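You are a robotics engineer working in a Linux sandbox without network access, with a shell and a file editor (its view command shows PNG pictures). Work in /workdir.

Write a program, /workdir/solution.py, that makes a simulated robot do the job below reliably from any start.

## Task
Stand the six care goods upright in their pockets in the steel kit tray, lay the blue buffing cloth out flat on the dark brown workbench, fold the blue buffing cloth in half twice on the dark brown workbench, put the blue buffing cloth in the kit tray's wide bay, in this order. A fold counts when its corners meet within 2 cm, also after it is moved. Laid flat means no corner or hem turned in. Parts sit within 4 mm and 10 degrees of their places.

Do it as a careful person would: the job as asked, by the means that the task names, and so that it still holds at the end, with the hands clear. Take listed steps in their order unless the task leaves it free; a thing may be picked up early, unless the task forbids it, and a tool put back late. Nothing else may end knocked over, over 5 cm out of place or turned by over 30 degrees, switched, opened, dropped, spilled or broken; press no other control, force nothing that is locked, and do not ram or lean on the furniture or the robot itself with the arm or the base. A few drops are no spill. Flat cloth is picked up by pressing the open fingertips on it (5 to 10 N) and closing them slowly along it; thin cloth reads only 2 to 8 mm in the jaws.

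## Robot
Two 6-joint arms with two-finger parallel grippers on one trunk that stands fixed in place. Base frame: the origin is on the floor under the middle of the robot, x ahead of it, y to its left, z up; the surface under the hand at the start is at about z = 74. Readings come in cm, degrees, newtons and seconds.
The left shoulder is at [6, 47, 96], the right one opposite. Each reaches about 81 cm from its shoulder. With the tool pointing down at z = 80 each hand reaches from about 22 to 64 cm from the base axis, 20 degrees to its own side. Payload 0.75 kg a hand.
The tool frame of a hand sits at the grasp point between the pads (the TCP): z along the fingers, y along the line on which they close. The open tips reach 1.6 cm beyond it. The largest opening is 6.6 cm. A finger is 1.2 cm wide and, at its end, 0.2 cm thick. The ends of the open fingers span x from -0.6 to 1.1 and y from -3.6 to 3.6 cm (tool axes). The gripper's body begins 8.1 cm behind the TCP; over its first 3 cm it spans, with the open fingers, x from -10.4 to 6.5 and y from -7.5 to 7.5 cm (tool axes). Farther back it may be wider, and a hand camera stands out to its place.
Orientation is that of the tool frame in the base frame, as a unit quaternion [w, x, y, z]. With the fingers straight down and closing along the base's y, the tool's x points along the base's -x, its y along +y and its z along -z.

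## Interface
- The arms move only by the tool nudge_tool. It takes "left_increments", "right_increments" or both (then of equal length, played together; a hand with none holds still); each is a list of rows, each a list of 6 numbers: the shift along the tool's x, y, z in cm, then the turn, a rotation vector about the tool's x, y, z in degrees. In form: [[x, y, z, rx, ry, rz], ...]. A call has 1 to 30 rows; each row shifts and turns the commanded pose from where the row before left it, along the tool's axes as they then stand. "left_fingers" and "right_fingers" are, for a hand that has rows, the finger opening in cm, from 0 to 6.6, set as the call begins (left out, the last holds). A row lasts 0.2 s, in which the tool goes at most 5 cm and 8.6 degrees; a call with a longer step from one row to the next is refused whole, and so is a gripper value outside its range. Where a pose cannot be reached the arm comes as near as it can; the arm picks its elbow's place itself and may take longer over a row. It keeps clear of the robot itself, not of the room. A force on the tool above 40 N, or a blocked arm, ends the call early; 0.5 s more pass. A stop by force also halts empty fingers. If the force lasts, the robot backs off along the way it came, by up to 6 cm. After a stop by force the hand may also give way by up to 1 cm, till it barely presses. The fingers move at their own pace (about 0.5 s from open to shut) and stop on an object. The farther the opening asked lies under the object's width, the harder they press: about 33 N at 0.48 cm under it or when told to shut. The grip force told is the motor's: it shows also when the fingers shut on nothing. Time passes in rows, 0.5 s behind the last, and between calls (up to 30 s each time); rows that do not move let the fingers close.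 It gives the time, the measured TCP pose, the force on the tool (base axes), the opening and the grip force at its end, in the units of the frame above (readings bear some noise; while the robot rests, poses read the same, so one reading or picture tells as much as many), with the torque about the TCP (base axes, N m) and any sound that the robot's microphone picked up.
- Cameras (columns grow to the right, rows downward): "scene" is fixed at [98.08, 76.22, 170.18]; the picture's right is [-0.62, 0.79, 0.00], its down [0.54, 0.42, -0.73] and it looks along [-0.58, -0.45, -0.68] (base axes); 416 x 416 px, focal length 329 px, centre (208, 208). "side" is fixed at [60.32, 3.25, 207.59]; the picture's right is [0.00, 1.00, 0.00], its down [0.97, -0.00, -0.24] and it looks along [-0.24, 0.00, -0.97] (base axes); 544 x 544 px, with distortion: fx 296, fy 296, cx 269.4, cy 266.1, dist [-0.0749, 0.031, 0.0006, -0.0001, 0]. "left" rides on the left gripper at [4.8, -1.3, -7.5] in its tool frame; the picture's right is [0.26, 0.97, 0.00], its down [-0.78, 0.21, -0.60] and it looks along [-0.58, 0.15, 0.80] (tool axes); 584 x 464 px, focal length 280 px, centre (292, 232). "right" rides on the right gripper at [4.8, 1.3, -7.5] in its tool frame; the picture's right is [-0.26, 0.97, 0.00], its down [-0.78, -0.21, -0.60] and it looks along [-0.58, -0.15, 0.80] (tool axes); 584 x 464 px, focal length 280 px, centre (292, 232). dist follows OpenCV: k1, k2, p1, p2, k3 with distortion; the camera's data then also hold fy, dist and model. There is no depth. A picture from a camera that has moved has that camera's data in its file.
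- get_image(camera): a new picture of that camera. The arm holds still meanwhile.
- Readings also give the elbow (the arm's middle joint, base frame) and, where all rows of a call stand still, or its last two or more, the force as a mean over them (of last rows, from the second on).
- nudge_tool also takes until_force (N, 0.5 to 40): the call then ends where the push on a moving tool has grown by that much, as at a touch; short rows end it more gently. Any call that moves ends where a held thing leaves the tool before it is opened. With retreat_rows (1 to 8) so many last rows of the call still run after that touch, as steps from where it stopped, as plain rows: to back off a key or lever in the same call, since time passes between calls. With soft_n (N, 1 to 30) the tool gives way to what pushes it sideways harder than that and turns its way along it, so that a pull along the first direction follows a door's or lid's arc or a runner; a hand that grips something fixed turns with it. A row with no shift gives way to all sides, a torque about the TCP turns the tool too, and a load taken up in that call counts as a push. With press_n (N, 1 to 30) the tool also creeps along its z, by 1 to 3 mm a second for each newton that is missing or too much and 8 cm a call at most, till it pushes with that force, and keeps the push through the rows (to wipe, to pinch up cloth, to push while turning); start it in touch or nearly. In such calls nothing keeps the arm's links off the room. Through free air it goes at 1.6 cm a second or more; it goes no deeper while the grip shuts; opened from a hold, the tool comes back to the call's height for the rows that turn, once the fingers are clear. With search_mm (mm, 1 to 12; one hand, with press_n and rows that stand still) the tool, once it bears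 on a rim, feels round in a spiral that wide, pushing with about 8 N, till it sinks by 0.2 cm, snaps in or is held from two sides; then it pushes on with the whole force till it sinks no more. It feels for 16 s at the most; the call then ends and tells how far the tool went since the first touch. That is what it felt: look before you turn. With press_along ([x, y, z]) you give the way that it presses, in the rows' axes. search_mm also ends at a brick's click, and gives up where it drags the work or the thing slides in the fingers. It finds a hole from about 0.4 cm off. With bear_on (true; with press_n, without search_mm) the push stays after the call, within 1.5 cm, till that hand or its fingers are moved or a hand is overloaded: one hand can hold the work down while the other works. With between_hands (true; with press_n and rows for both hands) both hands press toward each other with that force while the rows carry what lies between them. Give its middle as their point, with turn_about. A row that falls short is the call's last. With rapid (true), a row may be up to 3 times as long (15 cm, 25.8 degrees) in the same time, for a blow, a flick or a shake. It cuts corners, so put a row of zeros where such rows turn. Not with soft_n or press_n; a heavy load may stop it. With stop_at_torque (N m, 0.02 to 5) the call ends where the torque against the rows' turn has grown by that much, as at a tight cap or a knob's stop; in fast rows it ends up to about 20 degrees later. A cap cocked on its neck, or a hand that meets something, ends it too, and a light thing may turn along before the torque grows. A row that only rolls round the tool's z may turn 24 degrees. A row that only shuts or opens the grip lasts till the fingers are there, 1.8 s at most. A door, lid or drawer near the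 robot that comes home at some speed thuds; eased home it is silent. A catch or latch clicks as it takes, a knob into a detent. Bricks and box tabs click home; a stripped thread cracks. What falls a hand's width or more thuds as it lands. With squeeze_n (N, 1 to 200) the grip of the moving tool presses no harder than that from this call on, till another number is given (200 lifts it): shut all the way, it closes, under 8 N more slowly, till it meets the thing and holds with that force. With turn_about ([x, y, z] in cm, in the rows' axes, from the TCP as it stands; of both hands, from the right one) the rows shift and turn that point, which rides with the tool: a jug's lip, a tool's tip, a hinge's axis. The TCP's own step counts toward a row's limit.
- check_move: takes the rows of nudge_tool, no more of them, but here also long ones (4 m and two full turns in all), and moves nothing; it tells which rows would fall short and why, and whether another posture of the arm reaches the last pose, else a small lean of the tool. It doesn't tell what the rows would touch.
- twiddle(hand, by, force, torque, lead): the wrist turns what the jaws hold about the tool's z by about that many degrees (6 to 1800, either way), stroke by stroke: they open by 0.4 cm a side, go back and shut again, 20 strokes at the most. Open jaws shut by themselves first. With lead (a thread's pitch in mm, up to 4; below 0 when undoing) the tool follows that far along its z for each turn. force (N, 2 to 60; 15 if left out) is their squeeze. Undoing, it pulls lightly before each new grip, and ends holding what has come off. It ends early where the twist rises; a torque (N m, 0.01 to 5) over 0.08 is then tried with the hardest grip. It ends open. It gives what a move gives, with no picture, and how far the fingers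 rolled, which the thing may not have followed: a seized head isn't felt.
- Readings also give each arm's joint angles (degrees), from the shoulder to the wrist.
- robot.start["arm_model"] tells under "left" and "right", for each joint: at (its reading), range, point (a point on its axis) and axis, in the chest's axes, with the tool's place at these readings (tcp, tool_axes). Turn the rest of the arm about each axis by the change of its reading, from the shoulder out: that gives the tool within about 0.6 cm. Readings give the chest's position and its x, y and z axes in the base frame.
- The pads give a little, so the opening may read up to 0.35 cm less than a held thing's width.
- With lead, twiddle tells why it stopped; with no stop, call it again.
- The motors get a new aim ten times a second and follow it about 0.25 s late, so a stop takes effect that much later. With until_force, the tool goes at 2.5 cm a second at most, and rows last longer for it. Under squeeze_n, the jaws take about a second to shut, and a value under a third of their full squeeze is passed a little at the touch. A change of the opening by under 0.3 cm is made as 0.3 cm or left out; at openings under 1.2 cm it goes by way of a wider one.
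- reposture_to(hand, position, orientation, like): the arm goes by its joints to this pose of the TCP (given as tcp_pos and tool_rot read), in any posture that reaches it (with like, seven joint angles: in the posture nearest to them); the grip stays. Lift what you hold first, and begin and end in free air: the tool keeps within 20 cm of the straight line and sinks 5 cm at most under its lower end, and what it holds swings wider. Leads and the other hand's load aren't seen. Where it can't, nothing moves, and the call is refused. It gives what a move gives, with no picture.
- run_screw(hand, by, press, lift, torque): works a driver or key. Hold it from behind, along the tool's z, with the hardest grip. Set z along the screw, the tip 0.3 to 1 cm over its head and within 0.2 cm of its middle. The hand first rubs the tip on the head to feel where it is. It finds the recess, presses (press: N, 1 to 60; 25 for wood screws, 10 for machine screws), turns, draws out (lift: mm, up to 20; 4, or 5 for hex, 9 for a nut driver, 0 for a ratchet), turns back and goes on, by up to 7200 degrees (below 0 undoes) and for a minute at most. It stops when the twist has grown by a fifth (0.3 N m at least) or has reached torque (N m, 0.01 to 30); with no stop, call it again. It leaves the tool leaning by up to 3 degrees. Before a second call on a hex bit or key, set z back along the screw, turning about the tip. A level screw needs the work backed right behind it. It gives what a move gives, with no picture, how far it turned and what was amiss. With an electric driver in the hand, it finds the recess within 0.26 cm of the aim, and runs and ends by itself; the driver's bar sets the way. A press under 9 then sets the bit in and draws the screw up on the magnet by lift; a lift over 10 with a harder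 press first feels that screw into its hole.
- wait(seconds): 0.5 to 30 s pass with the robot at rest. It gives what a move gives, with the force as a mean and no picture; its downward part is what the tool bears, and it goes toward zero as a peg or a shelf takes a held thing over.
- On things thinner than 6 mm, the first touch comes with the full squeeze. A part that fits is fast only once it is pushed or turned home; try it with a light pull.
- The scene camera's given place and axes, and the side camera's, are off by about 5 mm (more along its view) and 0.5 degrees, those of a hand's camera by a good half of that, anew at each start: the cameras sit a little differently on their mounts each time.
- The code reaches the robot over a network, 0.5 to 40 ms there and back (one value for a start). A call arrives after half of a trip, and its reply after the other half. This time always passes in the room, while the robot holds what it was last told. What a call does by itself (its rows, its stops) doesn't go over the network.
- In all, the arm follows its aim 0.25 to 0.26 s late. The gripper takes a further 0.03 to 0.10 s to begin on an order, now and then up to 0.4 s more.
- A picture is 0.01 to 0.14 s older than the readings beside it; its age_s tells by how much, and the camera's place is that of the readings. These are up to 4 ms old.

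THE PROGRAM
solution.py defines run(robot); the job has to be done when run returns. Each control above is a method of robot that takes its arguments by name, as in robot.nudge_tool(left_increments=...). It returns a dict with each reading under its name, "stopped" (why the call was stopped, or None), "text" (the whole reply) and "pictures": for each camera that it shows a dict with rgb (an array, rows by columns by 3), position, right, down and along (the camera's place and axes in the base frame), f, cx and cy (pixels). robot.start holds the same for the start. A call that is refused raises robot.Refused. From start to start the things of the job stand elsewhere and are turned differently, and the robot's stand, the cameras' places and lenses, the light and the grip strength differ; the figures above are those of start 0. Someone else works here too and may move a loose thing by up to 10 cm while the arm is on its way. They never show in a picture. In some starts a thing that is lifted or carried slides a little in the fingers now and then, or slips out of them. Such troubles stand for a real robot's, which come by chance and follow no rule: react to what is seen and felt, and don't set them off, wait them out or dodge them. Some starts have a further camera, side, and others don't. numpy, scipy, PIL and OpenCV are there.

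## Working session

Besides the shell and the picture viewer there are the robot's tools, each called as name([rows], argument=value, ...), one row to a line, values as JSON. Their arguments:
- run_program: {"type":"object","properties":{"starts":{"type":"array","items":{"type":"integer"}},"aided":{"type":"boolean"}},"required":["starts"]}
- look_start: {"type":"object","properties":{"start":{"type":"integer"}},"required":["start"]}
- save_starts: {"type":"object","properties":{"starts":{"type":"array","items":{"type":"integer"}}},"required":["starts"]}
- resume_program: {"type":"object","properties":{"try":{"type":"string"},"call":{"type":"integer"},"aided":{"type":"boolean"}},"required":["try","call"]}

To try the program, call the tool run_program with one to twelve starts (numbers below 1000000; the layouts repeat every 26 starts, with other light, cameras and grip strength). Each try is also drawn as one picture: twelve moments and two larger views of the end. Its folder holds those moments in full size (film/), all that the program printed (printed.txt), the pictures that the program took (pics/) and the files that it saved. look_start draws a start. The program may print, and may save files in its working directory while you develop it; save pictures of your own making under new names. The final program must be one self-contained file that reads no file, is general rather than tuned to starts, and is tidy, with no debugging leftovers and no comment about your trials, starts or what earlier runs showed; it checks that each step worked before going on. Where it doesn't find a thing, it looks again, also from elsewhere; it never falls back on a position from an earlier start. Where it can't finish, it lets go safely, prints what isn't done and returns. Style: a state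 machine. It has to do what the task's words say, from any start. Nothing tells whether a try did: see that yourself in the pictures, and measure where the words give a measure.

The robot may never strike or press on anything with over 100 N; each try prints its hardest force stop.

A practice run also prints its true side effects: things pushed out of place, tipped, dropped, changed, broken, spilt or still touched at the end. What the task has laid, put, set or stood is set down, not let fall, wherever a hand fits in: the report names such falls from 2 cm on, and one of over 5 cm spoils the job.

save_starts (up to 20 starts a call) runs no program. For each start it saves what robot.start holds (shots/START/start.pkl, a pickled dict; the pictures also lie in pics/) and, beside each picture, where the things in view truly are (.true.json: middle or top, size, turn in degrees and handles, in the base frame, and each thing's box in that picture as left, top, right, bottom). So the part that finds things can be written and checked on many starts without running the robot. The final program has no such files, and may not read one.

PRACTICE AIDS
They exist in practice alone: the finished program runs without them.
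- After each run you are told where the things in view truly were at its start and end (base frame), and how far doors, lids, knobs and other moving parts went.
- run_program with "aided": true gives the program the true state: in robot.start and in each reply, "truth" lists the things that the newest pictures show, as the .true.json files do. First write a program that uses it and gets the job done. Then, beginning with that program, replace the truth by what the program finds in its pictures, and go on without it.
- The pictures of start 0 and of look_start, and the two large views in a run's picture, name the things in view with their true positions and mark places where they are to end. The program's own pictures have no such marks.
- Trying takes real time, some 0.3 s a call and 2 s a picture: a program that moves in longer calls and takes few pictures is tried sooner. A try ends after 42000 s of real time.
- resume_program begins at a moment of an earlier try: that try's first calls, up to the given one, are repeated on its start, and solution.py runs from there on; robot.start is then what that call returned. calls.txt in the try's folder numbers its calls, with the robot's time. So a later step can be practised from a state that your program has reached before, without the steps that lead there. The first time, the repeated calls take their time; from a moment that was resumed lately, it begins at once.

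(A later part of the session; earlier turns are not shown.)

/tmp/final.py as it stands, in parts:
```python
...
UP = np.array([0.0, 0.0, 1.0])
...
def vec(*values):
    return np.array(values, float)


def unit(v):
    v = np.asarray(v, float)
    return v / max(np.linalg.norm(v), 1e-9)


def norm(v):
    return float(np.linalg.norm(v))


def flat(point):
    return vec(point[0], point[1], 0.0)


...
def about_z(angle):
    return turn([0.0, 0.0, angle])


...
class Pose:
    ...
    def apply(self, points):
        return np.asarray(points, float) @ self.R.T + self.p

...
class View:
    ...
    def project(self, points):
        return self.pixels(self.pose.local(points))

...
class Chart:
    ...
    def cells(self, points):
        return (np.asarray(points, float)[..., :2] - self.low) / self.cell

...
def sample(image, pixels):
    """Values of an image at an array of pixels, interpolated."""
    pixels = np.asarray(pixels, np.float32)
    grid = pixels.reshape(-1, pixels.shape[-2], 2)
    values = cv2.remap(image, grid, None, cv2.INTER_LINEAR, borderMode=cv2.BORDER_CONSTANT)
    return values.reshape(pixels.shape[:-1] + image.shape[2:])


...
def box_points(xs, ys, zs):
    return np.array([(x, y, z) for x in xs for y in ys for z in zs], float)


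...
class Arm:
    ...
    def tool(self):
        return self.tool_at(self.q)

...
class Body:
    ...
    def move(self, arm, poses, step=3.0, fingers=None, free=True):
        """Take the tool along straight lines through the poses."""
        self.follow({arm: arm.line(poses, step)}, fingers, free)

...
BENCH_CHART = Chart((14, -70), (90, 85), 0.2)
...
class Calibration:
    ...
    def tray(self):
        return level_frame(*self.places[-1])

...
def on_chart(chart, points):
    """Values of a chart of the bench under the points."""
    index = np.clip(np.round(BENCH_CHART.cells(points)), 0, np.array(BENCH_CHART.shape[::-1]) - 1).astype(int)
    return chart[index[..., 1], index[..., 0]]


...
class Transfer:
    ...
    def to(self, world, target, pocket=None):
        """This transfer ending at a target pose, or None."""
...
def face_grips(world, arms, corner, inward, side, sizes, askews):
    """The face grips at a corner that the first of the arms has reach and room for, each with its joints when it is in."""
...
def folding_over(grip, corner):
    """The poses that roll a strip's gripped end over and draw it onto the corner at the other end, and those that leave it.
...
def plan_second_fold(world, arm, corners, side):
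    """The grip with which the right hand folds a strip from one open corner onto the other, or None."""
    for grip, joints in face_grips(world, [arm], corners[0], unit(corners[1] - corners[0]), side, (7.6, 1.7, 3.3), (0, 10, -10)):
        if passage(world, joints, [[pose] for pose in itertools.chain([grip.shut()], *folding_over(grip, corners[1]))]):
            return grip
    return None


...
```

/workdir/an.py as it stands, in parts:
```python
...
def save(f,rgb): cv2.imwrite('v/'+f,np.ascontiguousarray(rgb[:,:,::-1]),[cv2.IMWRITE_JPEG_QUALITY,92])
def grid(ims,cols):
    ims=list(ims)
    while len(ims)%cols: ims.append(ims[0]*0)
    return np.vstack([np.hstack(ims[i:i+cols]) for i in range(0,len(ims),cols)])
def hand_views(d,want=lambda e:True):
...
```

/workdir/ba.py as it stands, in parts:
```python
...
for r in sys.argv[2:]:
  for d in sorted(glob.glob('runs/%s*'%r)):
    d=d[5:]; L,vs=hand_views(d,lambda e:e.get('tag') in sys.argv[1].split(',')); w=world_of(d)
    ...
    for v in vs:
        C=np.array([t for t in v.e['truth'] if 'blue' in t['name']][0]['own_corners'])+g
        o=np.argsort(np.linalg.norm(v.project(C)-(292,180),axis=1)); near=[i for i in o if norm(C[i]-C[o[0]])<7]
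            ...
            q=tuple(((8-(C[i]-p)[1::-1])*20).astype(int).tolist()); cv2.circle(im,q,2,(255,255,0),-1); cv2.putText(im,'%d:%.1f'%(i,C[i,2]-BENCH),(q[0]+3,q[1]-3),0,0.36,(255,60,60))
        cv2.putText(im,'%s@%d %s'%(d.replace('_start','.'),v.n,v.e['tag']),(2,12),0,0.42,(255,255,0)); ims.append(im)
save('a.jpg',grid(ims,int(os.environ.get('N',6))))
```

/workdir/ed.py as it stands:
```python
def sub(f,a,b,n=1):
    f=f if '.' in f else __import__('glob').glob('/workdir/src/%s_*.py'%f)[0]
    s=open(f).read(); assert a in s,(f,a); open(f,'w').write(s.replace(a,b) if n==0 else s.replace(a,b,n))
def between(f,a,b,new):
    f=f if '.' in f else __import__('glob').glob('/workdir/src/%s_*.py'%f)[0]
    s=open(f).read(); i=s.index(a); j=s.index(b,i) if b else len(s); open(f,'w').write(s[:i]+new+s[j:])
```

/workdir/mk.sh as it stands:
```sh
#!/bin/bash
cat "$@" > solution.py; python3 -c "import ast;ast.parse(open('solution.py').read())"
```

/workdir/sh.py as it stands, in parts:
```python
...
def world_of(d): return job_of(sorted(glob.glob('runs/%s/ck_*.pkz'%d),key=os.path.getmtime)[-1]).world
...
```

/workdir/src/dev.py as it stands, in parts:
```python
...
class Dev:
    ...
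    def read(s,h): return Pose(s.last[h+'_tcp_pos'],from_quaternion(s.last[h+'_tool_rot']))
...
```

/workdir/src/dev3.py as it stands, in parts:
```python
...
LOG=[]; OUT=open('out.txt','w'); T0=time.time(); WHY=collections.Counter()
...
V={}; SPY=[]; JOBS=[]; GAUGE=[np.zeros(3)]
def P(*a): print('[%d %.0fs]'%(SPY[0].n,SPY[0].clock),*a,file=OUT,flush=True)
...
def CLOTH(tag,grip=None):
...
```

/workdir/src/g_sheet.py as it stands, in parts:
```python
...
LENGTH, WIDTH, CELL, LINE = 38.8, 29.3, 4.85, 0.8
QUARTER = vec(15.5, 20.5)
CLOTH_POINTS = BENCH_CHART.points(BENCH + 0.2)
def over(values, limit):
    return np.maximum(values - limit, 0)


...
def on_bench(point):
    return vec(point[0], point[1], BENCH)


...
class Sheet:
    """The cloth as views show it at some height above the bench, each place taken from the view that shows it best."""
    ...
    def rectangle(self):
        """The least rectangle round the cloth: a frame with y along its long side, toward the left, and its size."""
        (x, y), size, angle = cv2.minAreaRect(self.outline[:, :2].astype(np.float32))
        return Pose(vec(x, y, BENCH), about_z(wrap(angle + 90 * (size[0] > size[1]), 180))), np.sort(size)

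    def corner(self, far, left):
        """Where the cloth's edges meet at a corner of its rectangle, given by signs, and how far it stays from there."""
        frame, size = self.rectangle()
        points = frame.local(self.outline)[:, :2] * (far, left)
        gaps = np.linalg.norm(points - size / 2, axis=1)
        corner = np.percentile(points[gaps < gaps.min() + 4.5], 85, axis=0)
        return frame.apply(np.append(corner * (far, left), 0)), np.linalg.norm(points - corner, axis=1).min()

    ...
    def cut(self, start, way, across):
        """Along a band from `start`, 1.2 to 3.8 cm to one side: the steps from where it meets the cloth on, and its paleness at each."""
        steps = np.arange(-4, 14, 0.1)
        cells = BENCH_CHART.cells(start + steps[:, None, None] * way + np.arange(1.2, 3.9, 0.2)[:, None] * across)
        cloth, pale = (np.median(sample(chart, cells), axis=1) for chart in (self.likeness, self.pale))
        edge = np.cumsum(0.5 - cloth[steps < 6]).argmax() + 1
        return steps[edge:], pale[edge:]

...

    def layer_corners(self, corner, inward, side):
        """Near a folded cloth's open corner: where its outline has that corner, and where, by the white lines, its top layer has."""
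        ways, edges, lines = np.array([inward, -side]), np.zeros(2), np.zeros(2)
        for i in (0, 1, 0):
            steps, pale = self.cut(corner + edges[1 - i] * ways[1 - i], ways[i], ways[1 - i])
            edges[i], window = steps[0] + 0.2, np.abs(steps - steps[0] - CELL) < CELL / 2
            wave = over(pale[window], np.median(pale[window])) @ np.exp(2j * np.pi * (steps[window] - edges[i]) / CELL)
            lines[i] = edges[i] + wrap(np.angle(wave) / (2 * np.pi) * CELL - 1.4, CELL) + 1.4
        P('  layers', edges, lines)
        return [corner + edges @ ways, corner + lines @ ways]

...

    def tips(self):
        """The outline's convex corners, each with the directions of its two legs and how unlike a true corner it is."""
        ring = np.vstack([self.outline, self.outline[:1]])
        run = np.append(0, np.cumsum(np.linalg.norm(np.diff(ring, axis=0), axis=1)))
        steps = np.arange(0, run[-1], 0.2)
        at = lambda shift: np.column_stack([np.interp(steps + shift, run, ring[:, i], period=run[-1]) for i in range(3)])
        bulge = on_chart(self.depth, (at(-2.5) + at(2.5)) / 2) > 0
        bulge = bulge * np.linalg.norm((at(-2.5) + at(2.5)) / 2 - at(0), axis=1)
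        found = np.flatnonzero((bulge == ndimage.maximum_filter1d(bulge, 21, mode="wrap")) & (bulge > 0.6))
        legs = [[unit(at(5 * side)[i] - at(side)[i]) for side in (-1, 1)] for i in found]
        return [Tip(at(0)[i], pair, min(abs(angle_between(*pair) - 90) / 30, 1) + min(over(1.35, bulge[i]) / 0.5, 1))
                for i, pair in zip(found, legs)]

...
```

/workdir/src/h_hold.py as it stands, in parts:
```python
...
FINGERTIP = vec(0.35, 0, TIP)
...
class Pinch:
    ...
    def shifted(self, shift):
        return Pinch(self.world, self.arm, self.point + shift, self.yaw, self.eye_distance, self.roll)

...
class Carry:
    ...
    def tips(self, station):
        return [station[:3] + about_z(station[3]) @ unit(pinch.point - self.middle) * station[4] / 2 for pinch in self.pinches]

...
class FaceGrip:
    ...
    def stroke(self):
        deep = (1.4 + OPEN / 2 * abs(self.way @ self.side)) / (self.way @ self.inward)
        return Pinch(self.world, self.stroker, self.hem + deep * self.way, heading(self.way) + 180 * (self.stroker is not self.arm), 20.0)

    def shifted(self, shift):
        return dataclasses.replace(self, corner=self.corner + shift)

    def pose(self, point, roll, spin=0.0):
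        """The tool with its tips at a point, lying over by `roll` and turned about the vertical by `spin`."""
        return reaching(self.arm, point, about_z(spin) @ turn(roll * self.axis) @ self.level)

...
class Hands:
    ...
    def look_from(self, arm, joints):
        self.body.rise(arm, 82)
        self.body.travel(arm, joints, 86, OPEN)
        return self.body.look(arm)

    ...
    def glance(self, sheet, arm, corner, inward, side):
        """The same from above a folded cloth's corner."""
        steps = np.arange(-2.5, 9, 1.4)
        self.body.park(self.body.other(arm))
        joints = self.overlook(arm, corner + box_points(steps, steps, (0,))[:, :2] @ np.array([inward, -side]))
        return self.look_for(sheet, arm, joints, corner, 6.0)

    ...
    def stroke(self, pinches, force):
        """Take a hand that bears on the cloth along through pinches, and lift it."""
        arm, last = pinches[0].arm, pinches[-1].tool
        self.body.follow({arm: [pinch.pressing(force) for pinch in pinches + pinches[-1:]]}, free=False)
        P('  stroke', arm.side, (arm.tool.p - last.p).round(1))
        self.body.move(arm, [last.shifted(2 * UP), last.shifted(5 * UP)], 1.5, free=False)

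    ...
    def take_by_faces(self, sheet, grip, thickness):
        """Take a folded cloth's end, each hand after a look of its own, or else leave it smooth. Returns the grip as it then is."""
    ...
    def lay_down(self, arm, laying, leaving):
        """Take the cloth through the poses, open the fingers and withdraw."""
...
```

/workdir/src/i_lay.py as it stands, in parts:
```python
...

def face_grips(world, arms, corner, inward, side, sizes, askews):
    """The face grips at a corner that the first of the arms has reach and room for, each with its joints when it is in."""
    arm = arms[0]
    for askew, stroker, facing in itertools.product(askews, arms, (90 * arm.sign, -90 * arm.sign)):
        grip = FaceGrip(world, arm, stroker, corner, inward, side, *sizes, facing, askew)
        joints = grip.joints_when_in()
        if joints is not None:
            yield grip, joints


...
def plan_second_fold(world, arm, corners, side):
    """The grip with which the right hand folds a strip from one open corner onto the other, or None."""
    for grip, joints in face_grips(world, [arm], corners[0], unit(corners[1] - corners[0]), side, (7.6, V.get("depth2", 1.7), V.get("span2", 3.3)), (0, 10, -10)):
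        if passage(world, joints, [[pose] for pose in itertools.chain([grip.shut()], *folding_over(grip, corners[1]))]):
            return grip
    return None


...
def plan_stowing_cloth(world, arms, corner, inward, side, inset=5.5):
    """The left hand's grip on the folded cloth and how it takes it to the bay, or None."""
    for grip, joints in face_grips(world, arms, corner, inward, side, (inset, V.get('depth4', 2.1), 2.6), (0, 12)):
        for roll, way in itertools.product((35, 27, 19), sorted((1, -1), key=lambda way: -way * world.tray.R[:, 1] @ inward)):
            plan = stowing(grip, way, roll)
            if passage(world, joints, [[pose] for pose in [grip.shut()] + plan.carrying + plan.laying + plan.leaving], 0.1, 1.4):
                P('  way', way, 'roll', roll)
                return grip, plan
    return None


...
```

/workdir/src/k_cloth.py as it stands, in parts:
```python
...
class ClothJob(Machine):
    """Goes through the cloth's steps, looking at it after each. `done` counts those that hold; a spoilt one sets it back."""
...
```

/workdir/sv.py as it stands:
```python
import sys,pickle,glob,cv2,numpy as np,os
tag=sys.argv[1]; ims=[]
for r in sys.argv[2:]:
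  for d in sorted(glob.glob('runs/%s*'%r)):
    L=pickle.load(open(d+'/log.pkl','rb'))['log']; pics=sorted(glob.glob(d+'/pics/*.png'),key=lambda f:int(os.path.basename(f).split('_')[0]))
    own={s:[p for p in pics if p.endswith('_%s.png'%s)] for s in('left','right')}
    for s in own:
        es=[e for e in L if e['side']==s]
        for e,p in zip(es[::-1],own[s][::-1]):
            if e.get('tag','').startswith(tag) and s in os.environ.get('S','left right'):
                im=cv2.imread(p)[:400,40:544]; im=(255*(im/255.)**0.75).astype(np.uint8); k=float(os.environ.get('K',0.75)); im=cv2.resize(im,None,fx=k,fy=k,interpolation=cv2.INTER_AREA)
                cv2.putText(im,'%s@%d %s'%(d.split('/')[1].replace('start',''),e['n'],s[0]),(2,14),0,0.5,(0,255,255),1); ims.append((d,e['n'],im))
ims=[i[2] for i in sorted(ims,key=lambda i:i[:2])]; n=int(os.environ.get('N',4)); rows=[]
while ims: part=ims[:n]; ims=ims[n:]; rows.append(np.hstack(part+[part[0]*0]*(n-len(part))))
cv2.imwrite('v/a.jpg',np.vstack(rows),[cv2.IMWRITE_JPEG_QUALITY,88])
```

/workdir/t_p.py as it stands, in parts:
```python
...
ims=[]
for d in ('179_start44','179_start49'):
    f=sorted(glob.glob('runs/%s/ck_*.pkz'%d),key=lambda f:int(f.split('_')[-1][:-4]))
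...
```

View /workdir/v/a.jpg

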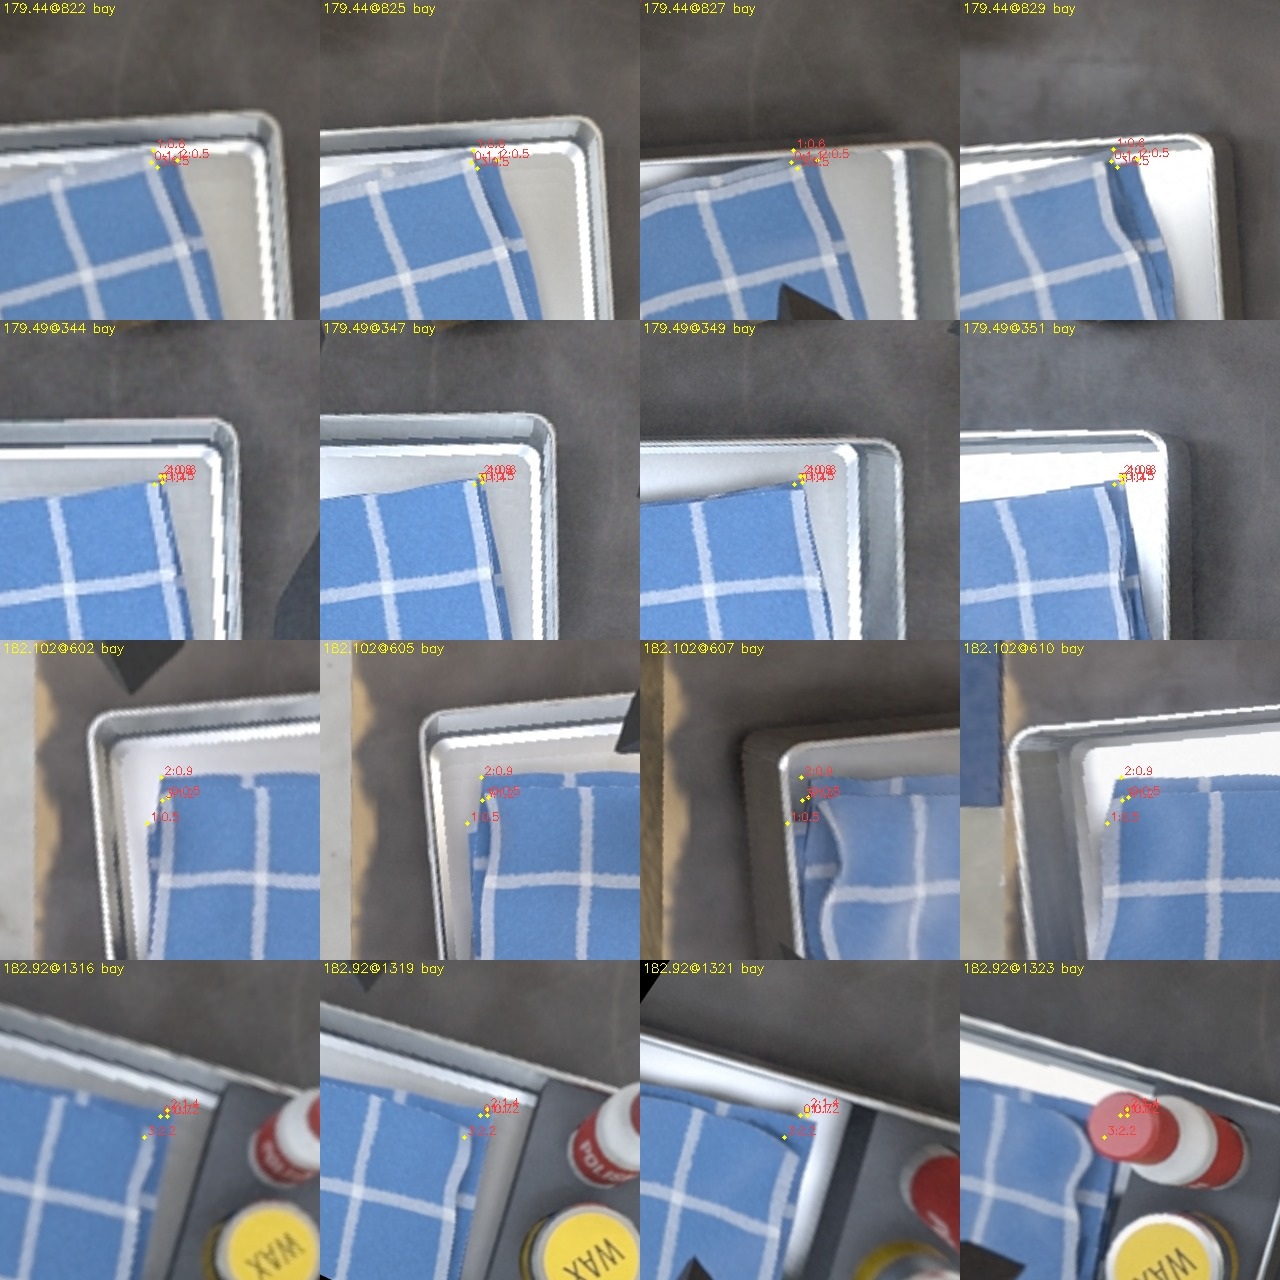

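```bash
cd /workdir && cat > f1s.py <<'E'
import sys,glob,re,numpy as np
from numpy import array
for r in sys.argv[1:]:
  for d in sorted(glob.glob('runs/%s_*'%r)):
    c=None; pend=None
    for l in open(d+'/out.txt',errors='ignore'):
        m=re.match(r'\[(\d+) .*TRUE (decide|groomed) open (\S+) top (\S+) (\[\[.*\]\])',l)
        if m:
            new=np.array(eval(m[5]))
            if pend and 0.42<float(m[3])<0.6:
                n,yaw,way,c0,pin=pend; ax=np.array([np.cos(np.radians(yaw)),np.sin(np.radians(yaw)),0]); o=np.argsort(-c0[:,1]); txt=''
                for name,pair,sg in(('L',o[:2],1),('R',o[2:],-1)):
                    t,b=sorted(pair,key=lambda i:way*c0[i,0]); e=new[b]-new[t]
                    txt+=' | %s b%d %.1f t%d %.1f > side %4.1f end %4.1f z %.1f %.1f gap %.1f'%(name,b,c0[b,2],t,c0[t,2],-way*e@ax,sg*e@np.cross((0,0,1),ax),new[b,2],new[t,2],np.linalg.norm(e))
                print('%-8s %4s %2d'%(d[5:].replace('start',''),n,way),txt,pin)
            pend=None; c=new
        m=re.match(r'\[(\d+) \d+s\] FOLD1 (.*) lay \[.*?\] (\S+) (\S+) cost',l)
        if m and c is not None: pend=(m[1],float(m[3]),int(float(m[4])),c,[(y,int(k)) for _,y,k in eval(m[2])])
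        if 'TROUBLE' in l: pend=None
E
python3 f1s.py 17[0-9] 18[0-9]
```

```text
170_19    229 -1  | L b2 0.1 t3 1.5 > side  0.4 end  0.7 z 0.1 1.8 gap 1.9 | R b1 0.4 t0 0.1 > side -2.5 end  0.4 z 0.1 0.1 gap 2.5 [(-90, 0), (90, 0)]
170_19    300 -1  | L b2 0.1 t3 1.4 > side -0.1 end -0.2 z 0.1 1.7 gap 1.6 | R b1 0.6 t0 0.1 > side -2.6 end  0.6 z 0.1 0.1 gap 2.7 [(-94, 0), (86, 0)]
170_19    410 -1  | L b2 0.1 t3 1.3 > side  0.3 end  1.0 z 0.1 1.4 gap 1.7 | R b1 0.8 t0 0.1 > side -0.6 end  0.0 z 0.1 0.2 gap 0.6 [(-90, 0), (90, 0)]
170_21    194 -1  | L b2 0.1 t3 0.1 > side  0.1 end -0.2 z 0.7 0.9 gap 0.3 | R b1 0.9 t0 0.6 > side -4.5 end -3.1 z 0.1 0.1 gap 5.5 [(-87, 0), (93, 0)]
170_21    264 -1  | L b2 0.1 t3 0.3 > side -0.3 end -0.8 z 0.6 1.0 gap 0.9 | R b1 1.4 t0 0.1 > side -3.4 end  0.5 z 0.1 0.1 gap 3.4 [(-102, 0), (78, 0)]
170_21    331 -1  | L b2 0.1 t3 0.1 > side -0.1 end -0.5 z 0.3 0.6 gap 0.6 | R b1 1.1 t0 0.1 > side -3.0 end -0.0 z 0.1 0.1 gap 3.0 [(-102, 0), (78, 0)]
170_21    528 -1  | L b0 0.1 t1 1.7 > side  0.6 end  1.4 z 0.7 2.1 gap 2.1 | R b3 0.5 t2 0.1 > side -0.4 end -0.3 z 0.1 0.3 gap 0.5 [(-93, 0), (87, 0)]
170_8     498 -1  | L b3 0.5 t2 0.1 > side -0.2 end -0.2 z 0.5 0.7 gap 0.3 | R b0 0.8 t1 0.1 > side -0.3 end  0.1 z 0.1 0.1 gap 0.3 [(-96, 0), (84, 0)]
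175_34    200 -1  | L b2 0.1 t3 0.4 > side -0.1 end -0.4 z 0.1 0.6 gap 0.6 | R b1 0.7 t0 0.1 > side -0.1 end  0.2 z 0.1 0.2 gap 0.2 [(-88, 0), (92, 0)]
175_45    304 -1  | L b2 0.2 t3 1.4 > side  0.6 end  1.6 z 0.1 1.6 gap 2.3 | R b1 0.3 t0 0.5 > side -0.5 end -0.6 z 0.1 0.7 gap 1.0 [(-92, 0), (88, 0)]
175_45    402 -1  | L b2 0.2 t3 1.4 > side  0.4 end  2.3 z 0.1 1.5 gap 2.7 | R b1 0.9 t0 0.5 > side -0.3 end -0.3 z 0.1 0.7 gap 0.7 [(-91, 0), (89, 0)]
175_45    469 -1  | L b2 0.2 t3 1.4 > side  1.4 end  2.0 z 0.1 1.6 gap 2.8 | R b1 1.0 t0 0.6 > side -0.6 end -0.1 z 0.1 0.8 gap 0.9 [(-97, 0), (83, 0)]
179_38    227 -1  | L b1 0.1 t0 0.1 > side -3.3 end -1.3 z 0.1 0.1 gap 3.6 | R b2 0.1 t3 0.6 > side -4.6 end  1.5 z 0.1 0.7 gap 4.9 [(-91, 0), (89, 0)]
179_38    298 -1  | L b1 0.1 t0 0.4 > side -5.2 end  0.3 z 0.2 0.1 gap 5.2 | R b2 0.1 t3 0.7 > side -3.4 end -0.1 z 0.1 0.7 gap 3.5 [(-94, 0), (86, 0)]
179_38    371 -1  | L b1 0.1 t0 0.1 > side -3.6 end  0.2 z 0.2 0.1 gap 3.6 | R b2 0.1 t3 0.4 > side -3.3 end  0.2 z 0.1 0.3 gap 3.3 [(-94, 0), (86, 0)]
179_38    594 -1  | L b1 0.1 t0 0.6 > side -4.1 end -1.8 z 0.7 0.3 gap 4.5 | R b2 0.1 t3 1.0 > side -3.5 end  0.6 z 0.6 0.9 gap 3.6 [(-89, 0), (91, 0)]
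179_44    720 -1  | L b3 0.4 t2 0.1 > side -1.3 end -0.5 z 0.8 0.1 gap 1.5 | R b0 0.1 t1 0.8 > side -0.1 end  0.3 z 0.1 0.9 gap 0.9 [(-88, 0), (92, 0)]
179_49    254 -1  | L b0 0.1 t1 0.1 > side -0.1 end  0.2 z 0.1 0.2 gap 0.2 | R b3 0.4 t2 0.2 > side -0.5 end  0.2 z 0.1 0.7 gap 0.8 [(-97, 0), (83, 0)]
180_28    848 -1  | L b1 0.7 t0 0.1 > side -1.7 end -2.0 z 0.1 0.8 gap 2.7 | R b2 0.2 t3 1.4 > side  2.8 end  0.7 z 0.1 1.5 gap 3.2 [(-88, 0), (92, 0)]
180_28   1240 -1  | L b0 0.3 t1 0.1 > side  1.0 end  2.8 z 0.1 0.3 gap 2.9 | R b3 0.1 t2 0.1 > side  1.6 end -1.7 z 1.0 1.4 gap 2.4 [(-90, 0), (90, 0)]
180_30    790 -1  | L b2 0.2 t3 0.1 > side  2.6 end  0.1 z 0.5 0.5 gap 2.6 | R b1 1.5 t0 0.1 > side  0.3 end -1.7 z 0.1 0.2 gap 1.7 [(-59, 0), (121, 10)]
180_32   1020 -1  | L b1 0.1 t0 1.3 > side -1.5 end  0.5 z 0.3 1.2 gap 1.8 | R b2 0.8 t3 1.3 > side  1.1 end  0.4 z 0.3 2.6 gap 2.6 [(-63, 0), (117, 0)]
180_32   1095 -1  | L b1 0.1 t0 0.7 > side  2.8 end -0.7 z 0.2 1.7 gap 3.3 | R b2 0.3 t3 0.5 > side  0.9 end  4.0 z 0.4 0.6 gap 4.1 [(-72, 0), (108, 0)]
180_32   1364 -1  | L b0 0.1 t1 0.8 > side  3.1 end -0.4 z 0.7 0.9 gap 3.1 | R b3 0.1 t2 0.1 > side -1.9 end  0.6 z 1.4 0.9 gap 2.1 [(-82, 0), (98, 0)]
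180_39   1126 -1  | L b1 1.4 t0 1.0 > side -0.4 end -1.4 z 0.1 1.0 gap 1.7 | R b2 0.1 t3 1.6 > side  0.5 end  0.9 z 0.1 1.9 gap 2.1 [(-73, 0), (107, 0)]
182_102   515  1  | L b0 0.3 t1 0.1 > side -0.5 end  0.9 z 0.1 0.1 gap 1.0 | R b3 0.1 t2 0.1 > side -0.4 end -1.7 z 0.1 0.3 gap 1.8 [(-73, -5), (107, 0)]
182_102   989  1  | L b2 0.1 t3 0.1 > side  1.7 end -0.1 z 0.1 0.4 gap 1.7 | R b1 1.4 t0 0.4 > side -0.6 end -1.2 z 0.5 1.3 gap 1.6 [(-78, 0), (102, 0)]
182_102  1106  1  | L b2 1.1 t3 0.6 > side  1.2 end  0.2 z 0.6 0.9 gap 1.3 | R b1 1.5 t0 0.5 > side -1.0 end -3.3 z 1.0 0.8 gap 3.5 [(-79, 0), (101, 0)]
182_102  1255  1  | L b2 0.1 t3 0.4 > side  1.2 end -0.1 z 0.9 0.8 gap 1.2 | R b1 1.5 t0 1.0 > side  2.1 end -1.0 z 0.1 1.5 gap 2.7 [(-80, 0), (100, 0)]
182_89    838 -1  | L b2 1.5 t3 1.2 > side  1.2 end  0.5 z 0.2 1.7 gap 2.0 | R b1 0.3 t0 0.4 > side -1.1 end  0.5 z 0.1 0.9 gap 1.4 [(-79, 0), (101, 0)]
182_92    692 -1  | L b0 0.3 t1 0.2 > side  3.0 end -0.2 z 0.3 0.4 gap 3.0 | R b3 1.2 t2 0.1 > side -0.3 end  1.0 z 0.1 0.4 gap 1.1 [(-93, -5), (87, 0)]
182_92   1225 -1  | L b0 0.1 t1 1.4 > side  0.4 end  1.1 z 0.8 1.6 gap 1.4 | R b3 1.3 t2 0.1 > side -1.1 end -0.3 z 0.1 0.9 gap 1.4 [(-79, 0), (101, 0)]
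182_96    581 -1  | L b0 0.1 t1 0.4 > side -0.8 end  0.8 z 0.1 0.4 gap 1.2 | R b3 1.5 t2 0.2 > side -1.9 end -1.6 z 0.1 0.7 gap 2.6 [(-94, 0), (86, 0)]
183_109   392  1  | L b0 0.8 t1 0.4 > side  0.7 end  0.3 z 0.1 0.6 gap 0.9 | R b3 0.8 t2 0.1 > side -3.1 end -2.9 z 0.2 0.1 gap 4.3 [(-95, 0), (85, 0)]
183_113   185 -1  | L b0 0.2 t1 0.2 > side  2.7 end -0.5 z 0.2 0.3 gap 2.7 | R b3 0.3 t2 0.1 > side -1.2 end  0.9 z 0.1 0.1 gap 1.5 [(-89, 0), (91, 0)]
183_116   289  1  | L b2 0.1 t3 0.6 > side  0.6 end  0.4 z 0.1 0.6 gap 0.9 | R b1 0.1 t0 0.5 > side -1.0 end -0.1 z 0.6 0.8 gap 1.0 [(-88, 0), (92, 0)]
```

```bash
cd /workdir && cat > exp/fly.py <<'E'

def fold_again(self):
    sheet, arm, body = self.sheet, self.right, self.body
    frame = sheet.rectangle()[0]
    far = np.sign(frame.R[:, 0] @ self.open_side)
    side, corners = far * frame.R[:, 0], [sheet.corner(far, left)[0] for left in (-1, 1)]
    grip = plan_second_fold(self.world, arm, corners, side)
    P('FOLD2', corners[0][:2], corners[1][:2], grip.facing, grip.askew, grip.stroke.lean)
    target = corners[1], -grip.inward, side
    view, shift = self.hands.glance(sheet, arm, *target); LOG[-1]['tag'] = 'before'
    grip = self.hands.take_by_faces(sheet, grip, 0.12)
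    laying, leaving = folding_over(grip, corners[1] + shift)
    def see(tag):
        CLOTH(tag, grip); LOG[-1].update(tag='fly '+tag, target=(corners[1]+shift,-grip.inward,side)); P('  tip', (arm.tool.apply(FINGERTIP)-grip.hem)@np.array([grip.inward,grip.side,UP]).T)
    back=-2.4*grip.inward
    body.move(arm, laying[:-3]+[p.shifted(back) for p in laying[-3:]], 2.0, free=False); see('short')
    tip=laying[-1].apply(FINGERTIP)
    body.move(arm, [grip.pose(tip+back,-55)], 2.0, free=False); see('flat')
    body.move(arm, [grip.pose(tip+back,-20)], 2.0, free=False); see('steep')
    body.move(arm, laying[-2:], 1.0, free=False); see('home')
    self.hands.lay_down(arm, laying[-1:], leaving)
    self.hands.look_from(arm, view.q); LOG[-1]['tag'] = 'after'
    CLOTH('free', grip)
    raise SystemExit
ClothJob.fold_again=fold_again
_main=main
def main(robot):
    try: _main(robot)
    except SystemExit: pass
E
python3 - <<'E'
from ed import *
sub('i','def face_grips(world, arms, corner, inward, side, sizes, askews):','def face_grips(world, arms, corner, inward, side, sizes, askews, facing):')
sub('i','for askew, stroker, facing in itertools.product(askews, arms, (90 * arm.sign, -90 * arm.sign)):','for askew, stroker, facing in itertools.product(askews, arms, (facing, -facing)):')
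sub('i','''    for grip, joints in face_grips(world, [arm], corners[0], unit(corners[1] - corners[0]), side, (7.6, V.get("depth2", 1.7), V.get("span2", 3.3)), (0, 10, -10)):''','''    inward = unit(corners[1] - corners[0])
    for grip, joints in face_grips(world, [arm], corners[0], inward, side, (7.6, 1.7, 3.3), (0, 10, -10), 90 * np.sign(np.cross(inward, side)[2])):''')
sub('i',"(inset, V.get('depth4', 2.1), 2.6), (0, 12)):","(inset, 2.1, 2.6), (0, 12), 90):")
E
./mk.sh src/[a-k]_*.py src/dev3.py exp/fly.py; grep -n "KEPT fold_again" runs/183_*/out.txt runs/182_*/out.txt
```

```text
runs/183_start109/out.txt:195:[423 1036s] KEPT fold_again
runs/183_start113/out.txt:127:[212 393s] KEPT fold_again
runs/183_start116/out.txt:195:[318 584s] KEPT fold_again
runs/182_start102/out.txt:332:[546 810s] KEPT fold_again
runs/182_start89/out.txt:508:[866 1329s] KEPT fold_again
runs/182_start92/out.txt:879:[1252 2242s] KEPT fold_again
runs/182_start96/out.txt:418:[611 905s] KEPT fold_again
```

resume_program(try="183_start113", call=212, aided=true)

```text
start 113: the program ran to its end; ended at 436 s after 32 calls; force stops 0; side effects: none; picture: runs/184_start113/film.png
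truly, at the start (base frame, cm): steel kit tray middle [37.7, 30.6, 75.4], turned -90.0 degrees; polish bottle middle [58.1, 51.8, 78.4], turned -51.0 degrees; wax jar middle [66.2, 19.2, 76.0], turned 170.0 degrees; buffing bar middle [59.6, 37.8, 77.1], turned -96.0 degrees; buffing bar middle [75.8, 47.4, 77.1], turned 123.0 degrees; scouring block middle [58.9, 43.6, 76.3], turned 135.0 degrees; hand brush middle [54.4, 17.9, 76.5], turned -58.0 degrees; blue buffing cloth middle [44.3, -0.5, 76.3], its own corners [[46.8, -5.8, 74.1], [55.5, -4.8, 74.1], [48.4, -5.8, 78.7], [31.8, 4.2, 74.1]], 21% lying open; dark brown workbench top [60.0, -20.5, 74.0], turned -90.0 degrees; kit tray's wide bay top [37.6, 27.1, 74.4], turned -90.0 degrees
truly, at the end (base frame, cm): steel kit tray middle [37.7, 30.6, 75.4], turned -90.0 degrees; polish bottle middle [58.1, 51.8, 78.4], turned -51.0 degrees; wax jar middle [66.2, 19.2, 76.0], turned 170.0 degrees; buffing bar middle [59.6, 37.8, 77.1], turned -96.0 degrees; buffing bar middle [75.8, 47.4, 77.1], turned 123.0 degrees; scouring block middle [58.9, 43.6, 76.3], turned 135.0 degrees; hand brush middle [54.4, 17.9, 76.5], turned -58.0 degrees; blue buffing cloth middle [33.8, -12.3, 74.5], its own corners [[40.7, -2.7, 74.3], [38.6, -2.0, 74.2], [40.2, -2.0, 74.6], [30.9, -11.2, 74.7]], 26% lying open; dark brown workbench top [60.0, -20.5, 74.0], turned -90.0 degrees; kit tray's wide bay top [37.6, 27.1, 74.4], turned -90.0 degrees; washer middle [70.8, -24.7, 76.0], turned -90.0 degrees; washer middle [73.0, -26.3, 76.8], turned -90.0 degrees; wide washer middle [72.2, -29.5, 76.6], turned -88.0 degrees; wide washer middle [75.7, -23.0, 76.0], turned 131.0 degrees
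```

```bash
cd /workdir; cut -c1-170 runs/184_start113/out.txt | grep -v KEPT; N=2 K=1.2 python3 sv.py fly 184_
```

```text
[212 393s] REVIVED /workdir/runs/183_start113/ck_212.pkz 0.07 fold_again
[212 393s] VARIANT x=0
[212 393s] FOLD2 [ 45.   -42.22] [39.96 -2.7 ] -90.0 0 0.0
[214 396s]   offset [ 0.18 -0.51] misfit 0.4 cloth 26
[216 399s]   offset [ 0.04 -0.28] misfit 0.5 cloth 31
[220 403s]   pressed right lean 0.0 [-0.2 -0.1  0.1] F 17.0
[225 412s] TRUE arch in [39.2 39.8  0.4 -0.2] side [7.7 5.1 6.2 5. ] z [0.2 0.3 0.1 0.1] top 75.9 max 40.0
[226 413s]   touch [-1.62  0.13] [-11.3  -6.1  25.6]
[227 415s]   slid [-0.28  0.29] [ 0.7 -1.7 -0.1]
[228 416s]   in [2.29 0.55]
[230 418s] TRUE shut 0.23 in [39.2 39.8  0.6  0. ] side [7.7 5.1 6.8 4.3] z [0.2 0.3 0.1 0.1] top 76.6 max 39.8
[232 424s] TRUE short in [39.2 40.1 37.  29.8] side [ 7.7  5.5  7.6 -2.1] z [0.2 0.4 2.6 1.1] top 76.9 max 13.5
[232 424s]   tip [35.46  0.05  1.46]
[234 425s] TRUE flat in [39.3 40.2 36.8 30.4] side [ 8.2  6.   7.9 -2. ] z [0.2 0.4 3.2 0.9] top 77.2 max 13.5
[234 425s]   tip [35.85  0.31  1.5 ]
[236 426s] TRUE steep in [39.3 40.2 37.7 30.1] side [ 8.2  6.   7.8 -2. ] z [0.2 0.4 1.9 0.6] top 77.2 max 13.7
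[236 426s]   tip [35.62  0.41  1.54]
[238 428s] TRUE home in [39.6 40.6 39.7 32.7] side [ 8.3  6.2  7.6 -2.2] z [0.2 0.3 2.6 0.6] top 76.9 max 12.6
[238 428s]   tip [38.12  0.13  1.55]
[244 436s] TRUE free in [39.6 40.6 40.4 32.4] side [ 8.3  6.3  7.9 -2.5] z [0.3 0.2 0.6 0.7] top 76.4 max 13.1
[244 436s] real 651.8078455924988
```

View /workdir/v/a.jpg

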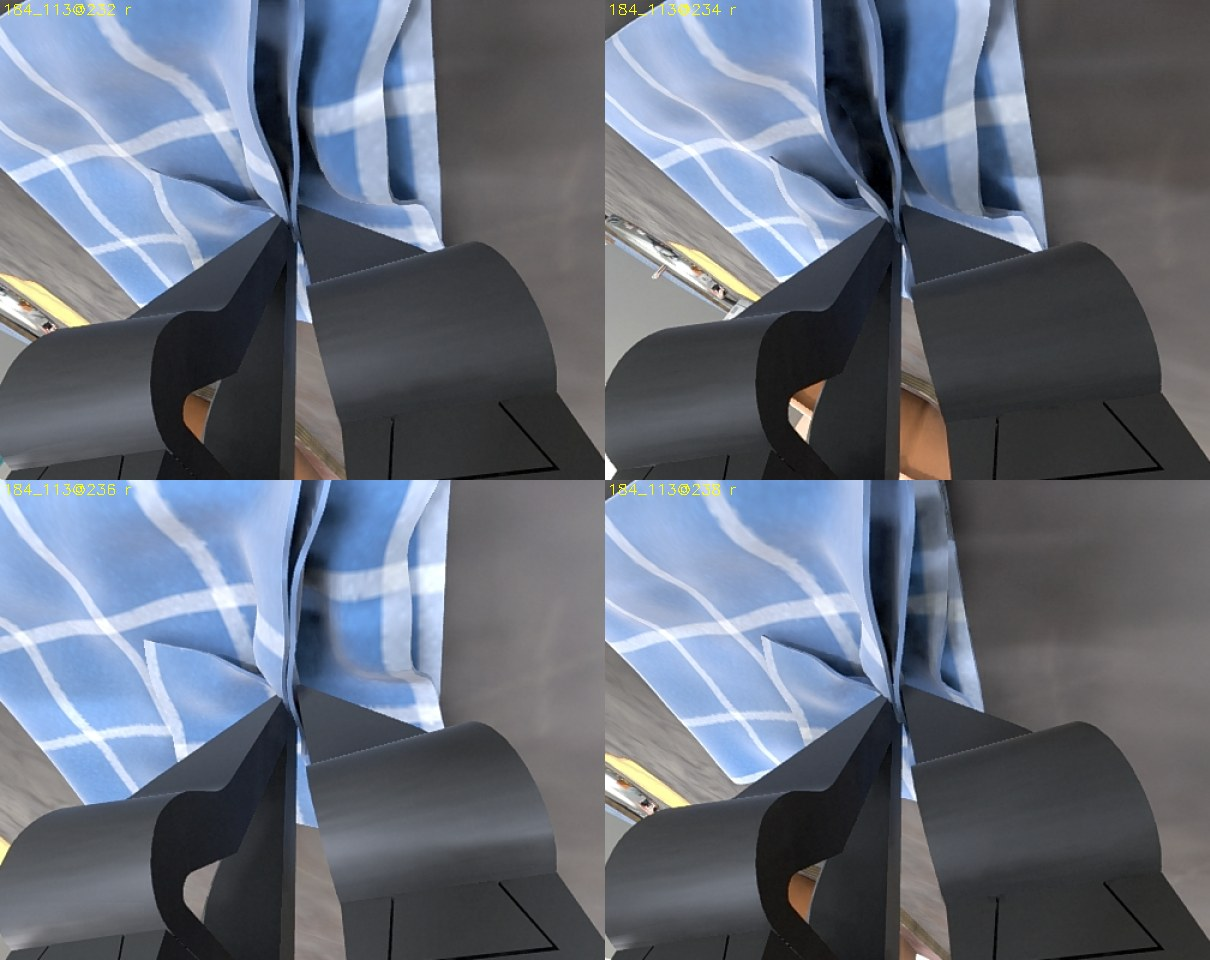

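```bash
cd /workdir && python3 - <<'E'
from ed import *
between('g','    def layer_corners(self','    def tips(self)','''    def outer_corner(self, corner, inward, side):
        """Near a folded cloth's open corner, where the outermost hems of its layers meet."""
        for way, across in ((inward, -side), (-side, inward), (inward, -side)):
            corner = corner + way * (self.cut(corner - 0.4 * across, way, 0.8 * across)[0][0] + 0.15)
        return corner

    def top_corner(self, corner, inward, side, white):
        """Near there, where the first cross of white lines puts the top layer's corner; None if that corner is folded over.

        `white` tells which of its hems, that at the end and that at the side, are white themselves."""
        pale = cv2.GaussianBlur(self.pale, (0, 0), 0.25 / BENCH_CHART.cell)
        at = lambda points: ndimage.map_coordinates(pale, np.moveaxis(BENCH_CHART.cells(points), -1, 0)[::-1], order=1)
        lengths, steps = np.where(white, CELL + LINE / 2, LAST_LINES), np.arange(-0.9, 3.3, 0.1)
        crosses = corner + (lengths + box_points(steps, steps, (0,))[:, :2]) @ np.array([inward, -side])
        legs = np.array([[about_z(angle) @ way for angle in range(-24, 25, 3)] for way in (-inward, side)])
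        fits = at(crosses[:, None, None, None] + legs[:, :, None] * np.arange(-1.2, 3.9, 0.3)[:, None]).mean(-1)
        best = fits.max(2).sum(1).argmax()
        legs = legs[(0, 1), fits[best].argmax(1)] * lengths[:, None]
        within = at(crosses[best] + box_points(*[np.arange(1.1, 3.4, 0.2) / length for length in lengths], (0,))[:, :2] @ legs)
        contrast, stain = fits[best].max(1).min() - np.median(within), within.max() - np.median(within)
        P('  top %.2f %.2f' % (contrast, stain), (crosses[best] + legs.sum(0) - corner) @ np.array([inward, -side]).T); self.cross = crosses[best], legs  #D
        return crosses[best] + legs.sum(0) if stain < 0.5 * contrast else None

''')
sub('g','QUARTER = vec(15.5, 20.5)','LAST_LINES = (vec(LENGTH, WIDTH) - LINE / 2) % CELL\nQUARTER = vec(15.5, 20.5)')
sub('i','def face_grips(world, arms, corner, inward, side, sizes, askews, facing):','def face_grips(world, arms, corner, inward, side, sizes, askews):')
sub('i','for askew, stroker, facing in itertools.product(askews, arms, (facing, -facing)):','for askew, stroker, facing in itertools.product(askews, arms, (90 * arm.sign, -90 * arm.sign)):')
sub('i','''    inward = unit(corners[1] - corners[0])
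    for grip, joints in face_grips(world, [arm], corners[0], inward, side, (7.6, 1.7, 3.3), (0, 10, -10), 90 * np.sign(np.cross(inward, side)[2])):''','''    for grip, joints in face_grips(world, [arm], corners[0], unit(corners[1] - corners[0]), side, (V.get('inset2', 7.6), 1.7, 3.3), (0, 10, -10)):''')
sub('i',"(inset, 2.1, 2.6), (0, 12), 90):","(inset, 2.1, 2.6), (0, 12)):")
E
cat > tc.py <<'E'
exec(open('sh.py').read())
msg=[]
def P(*a): msg[:]=a
ims=[]
for r in sys.argv[2:]:
  for d in sorted(glob.glob('runs/%s*'%r)):
    d=d[5:]; L,vs=hand_views(d,lambda e:e.get('tag') in sys.argv[1].split(','))
    if not vs: continue
    w=world_of(d)
    tr=[t for e in L['log'] for t in e['truth'] or [] if t['name']=='steel kit tray'][-1]; g=flat(w.tray.p-tr['centre'])
    for v in vs:
        t=[t for t in v.e['truth'] if 'blue' in t['name']][0]; C=np.array(t['own_corners'])+g; tag=v.e['tag']
        near=list(np.argsort(-C[:,1])[:2]) if tag=='before' else [0,1,2,3]
        s=Sheet(w,[v],dict(before=0.35,after=0.7,bay=1.2)[tag]); p=on_bench(C[near].mean(0))
        wv=on_chart(s.weave,p+box_points(*[np.arange(-12,12.1,0.4)]*2,(0,)))*(on_chart(s.depth,p+box_points(*[np.arange(-12,12.1,0.4)]*2,(0,)))>0.8)
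        R=about_z(np.degrees(np.angle(wv.sum()))/4); m=flat(np.array(t['centre'])+g-p); ways=sorted([R[:,i]*np.sign(R[:,i]@m) for i in(0,1)],key=lambda u:-u@m); inward,side=ways[0],-ways[1]
        if tag=='before': top=[i for i in near if i%2==(d!='179_start44')][0]; ltop=top
        else: top=(ltop+2)%4
        white=(top in(0,1),top in(0,3)); A=np.array([inward,-side]).T
        o=s.outer_corner(p,inward,side); c=s.top_corner(o,inward,side,white); cr,legs=s.cross; e=cr+legs.sum(0)
        T=(C[near]-o)@A; to=T.min(0)
        print('%-12s %-6s'%(d.replace('_start','.')+'@%d'%v.n,tag),msg[0],'est',((e-o)@A).round(1),'true',((C[top]-o)@A-to).round(1),'z %.1f'%(C[top,2]-C[near,2].min()),'outer',to.round(1),'gap %.1f true %.1f %.1f'%(norm(e-o),spatial.distance.pdist(T).max(),spatial.distance.pdist(C[near]).max()),'FLAP'*(c is None))
        pts=p+s.height*UP+np.stack(np.meshgrid(np.linspace(8,-8,320),np.linspace(8,-8,320),[0],indexing='ij'),-1)[:,:,0]+3*(inward-side)
        im=(255*(sample(v.rgb,v.project(pts))/255.)**0.7).astype(np.uint8); px=lambda x:tuple(((8-(x-p-3*(inward-side))[1::-1])*20).astype(int).tolist())
        cv2.polylines(im,[np.array([px(x) for x in(cr,cr+legs[0],e,cr+legs[1])])],True,(255,0,0)); cv2.circle(im,px(o),3,(0,255,0),1)
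        for i in near: cv2.circle(im,px(C[i]),2,(255,255,0),-1)
        cv2.putText(im,'%s@%d %s'%(d.replace('_start','.'),v.n,tag),(2,12),0,0.42,(255,255,0)); ims.append(im)
save('a.jpg',grid(ims,int(os.environ.get('N',6))))
E
python3 tc.py before,after,bay 179_ 182_ 183_
```

```text
179.44@752   before   top 0.51 0.07 est [ 0.  -0.5] true [0. 0.] z 0.0 outer [-0.2 -0.3] gap 0.5 true 1.3 1.5 
179.44@775   after    top 0.51 0.03 est [0.1 1.2] true [0.6 1.5] z 1.3 outer [-0.3 -0.4] gap 1.2 true 1.5 2.0 
179.44@822   bay      top 0.49 0.03 est [0.2 0.9] true [0.5 1.3] z 0.6 outer [-0.1 -0.2] gap 0.9 true 1.3 1.4 
179.44@825   bay      top 0.61 0.17 est [5.4 0.8] true [0.5 1.3] z 0.6 outer [-0.2 -0.1] gap 5.5 true 1.3 1.4 
179.44@827   bay      top 0.25 0.26 est [ 3.9 -2.2] true [0.5 1.3] z 0.6 outer [-0.2 -0.4] gap 4.5 true 1.3 1.4 FLAP
179.44@829   bay      top 0.21 0.35 est [1.5 5.8] true [0.5 1.3] z 0.6 outer [-0.6  1.5] gap 6.0 true 1.3 1.4 FLAP
179.49@281   before   top 0.58 0.01 est [-0.4 -0.1] true [0.2 0. ] z 0.1 outer [-0.2  0. ] gap 0.4 true 0.2 0.2 
179.49@301   after    top 0.51 0.01 est [0.3 0.3] true [0.3 0.5] z 1.4 outer [-0.2 -0.3] gap 0.4 true 0.6 1.4 
179.49@344   bay      top 0.50 0.01 est [0.5 0.3] true [0.3 0.6] z 0.9 outer [-0.3 -0.1] gap 0.6 true 0.6 1.0 
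179.49@347   bay      top 0.50 0.02 est [0.4 0.2] true [0.3 0.6] z 0.9 outer [-0.3 -0.2] gap 0.4 true 0.6 1.0 
179.49@349   bay      top 0.48 0.03 est [0.3 0.2] true [0.3 0.6] z 0.9 outer [-0.2 -0.4] gap 0.3 true 0.6 1.0 
179.49@351   bay      top 0.38 0.05 est [1.4 1.5] true [0.3 0.6] z 0.9 outer [0.9 1.3] gap 2.0 true 0.6 1.0 
182.102@548  before   top 0.51 0.01 est [ 0.2 -0.4] true [0.9 0. ] z 0.0 outer [-0.6  0.2] gap 0.5 true 1.0 1.0 
182.102@568  after    top 0.51 0.02 est [1.6 0.5] true [1.8 1.1] z 0.7 outer [-0.3 -0.7] gap 1.7 true 1.9 2.0 
182.102@602  bay      top 0.50 0.04 est [1.7 0.8] true [1.1 0.8] z 0.7 outer [1.  0.2] gap 1.9 true 2.4 2.4 
182.102@605  bay      top 0.51 0.02 est [ 0.9 -0.1] true [1.1 0.8] z 0.7 outer [-0.  -0.7] gap 0.9 true 2.4 2.4 Traceback (most recent call last):
  File "/workdir/tc.py", line 15, in <module>
    wv=on_chart(s.weave,p+box_points(*[np.arange(-12,12.1,0.4)]*2,(0,)))*(on_chart(s.depth,p+box_points(*[np.arange(-12,12.1,0.4)]*2,(0,)))>0.8)
                                                                          ~~~~~~~~^^^^^^^^^^^^^^^^^^^^^^^^^^^^^^^^^^^^^^^^^^^^^^^^^^^^^^^^^
  File "/workdir/src/f_plan.py", line 31, in on_chart
    return chart[index[..., 1], index[..., 0]]
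           ~~~~~^^^^^^^^^^^^^^^^^^^^^^^^^^^^^^
TypeError: 'NoneType' object is not subscriptable
```

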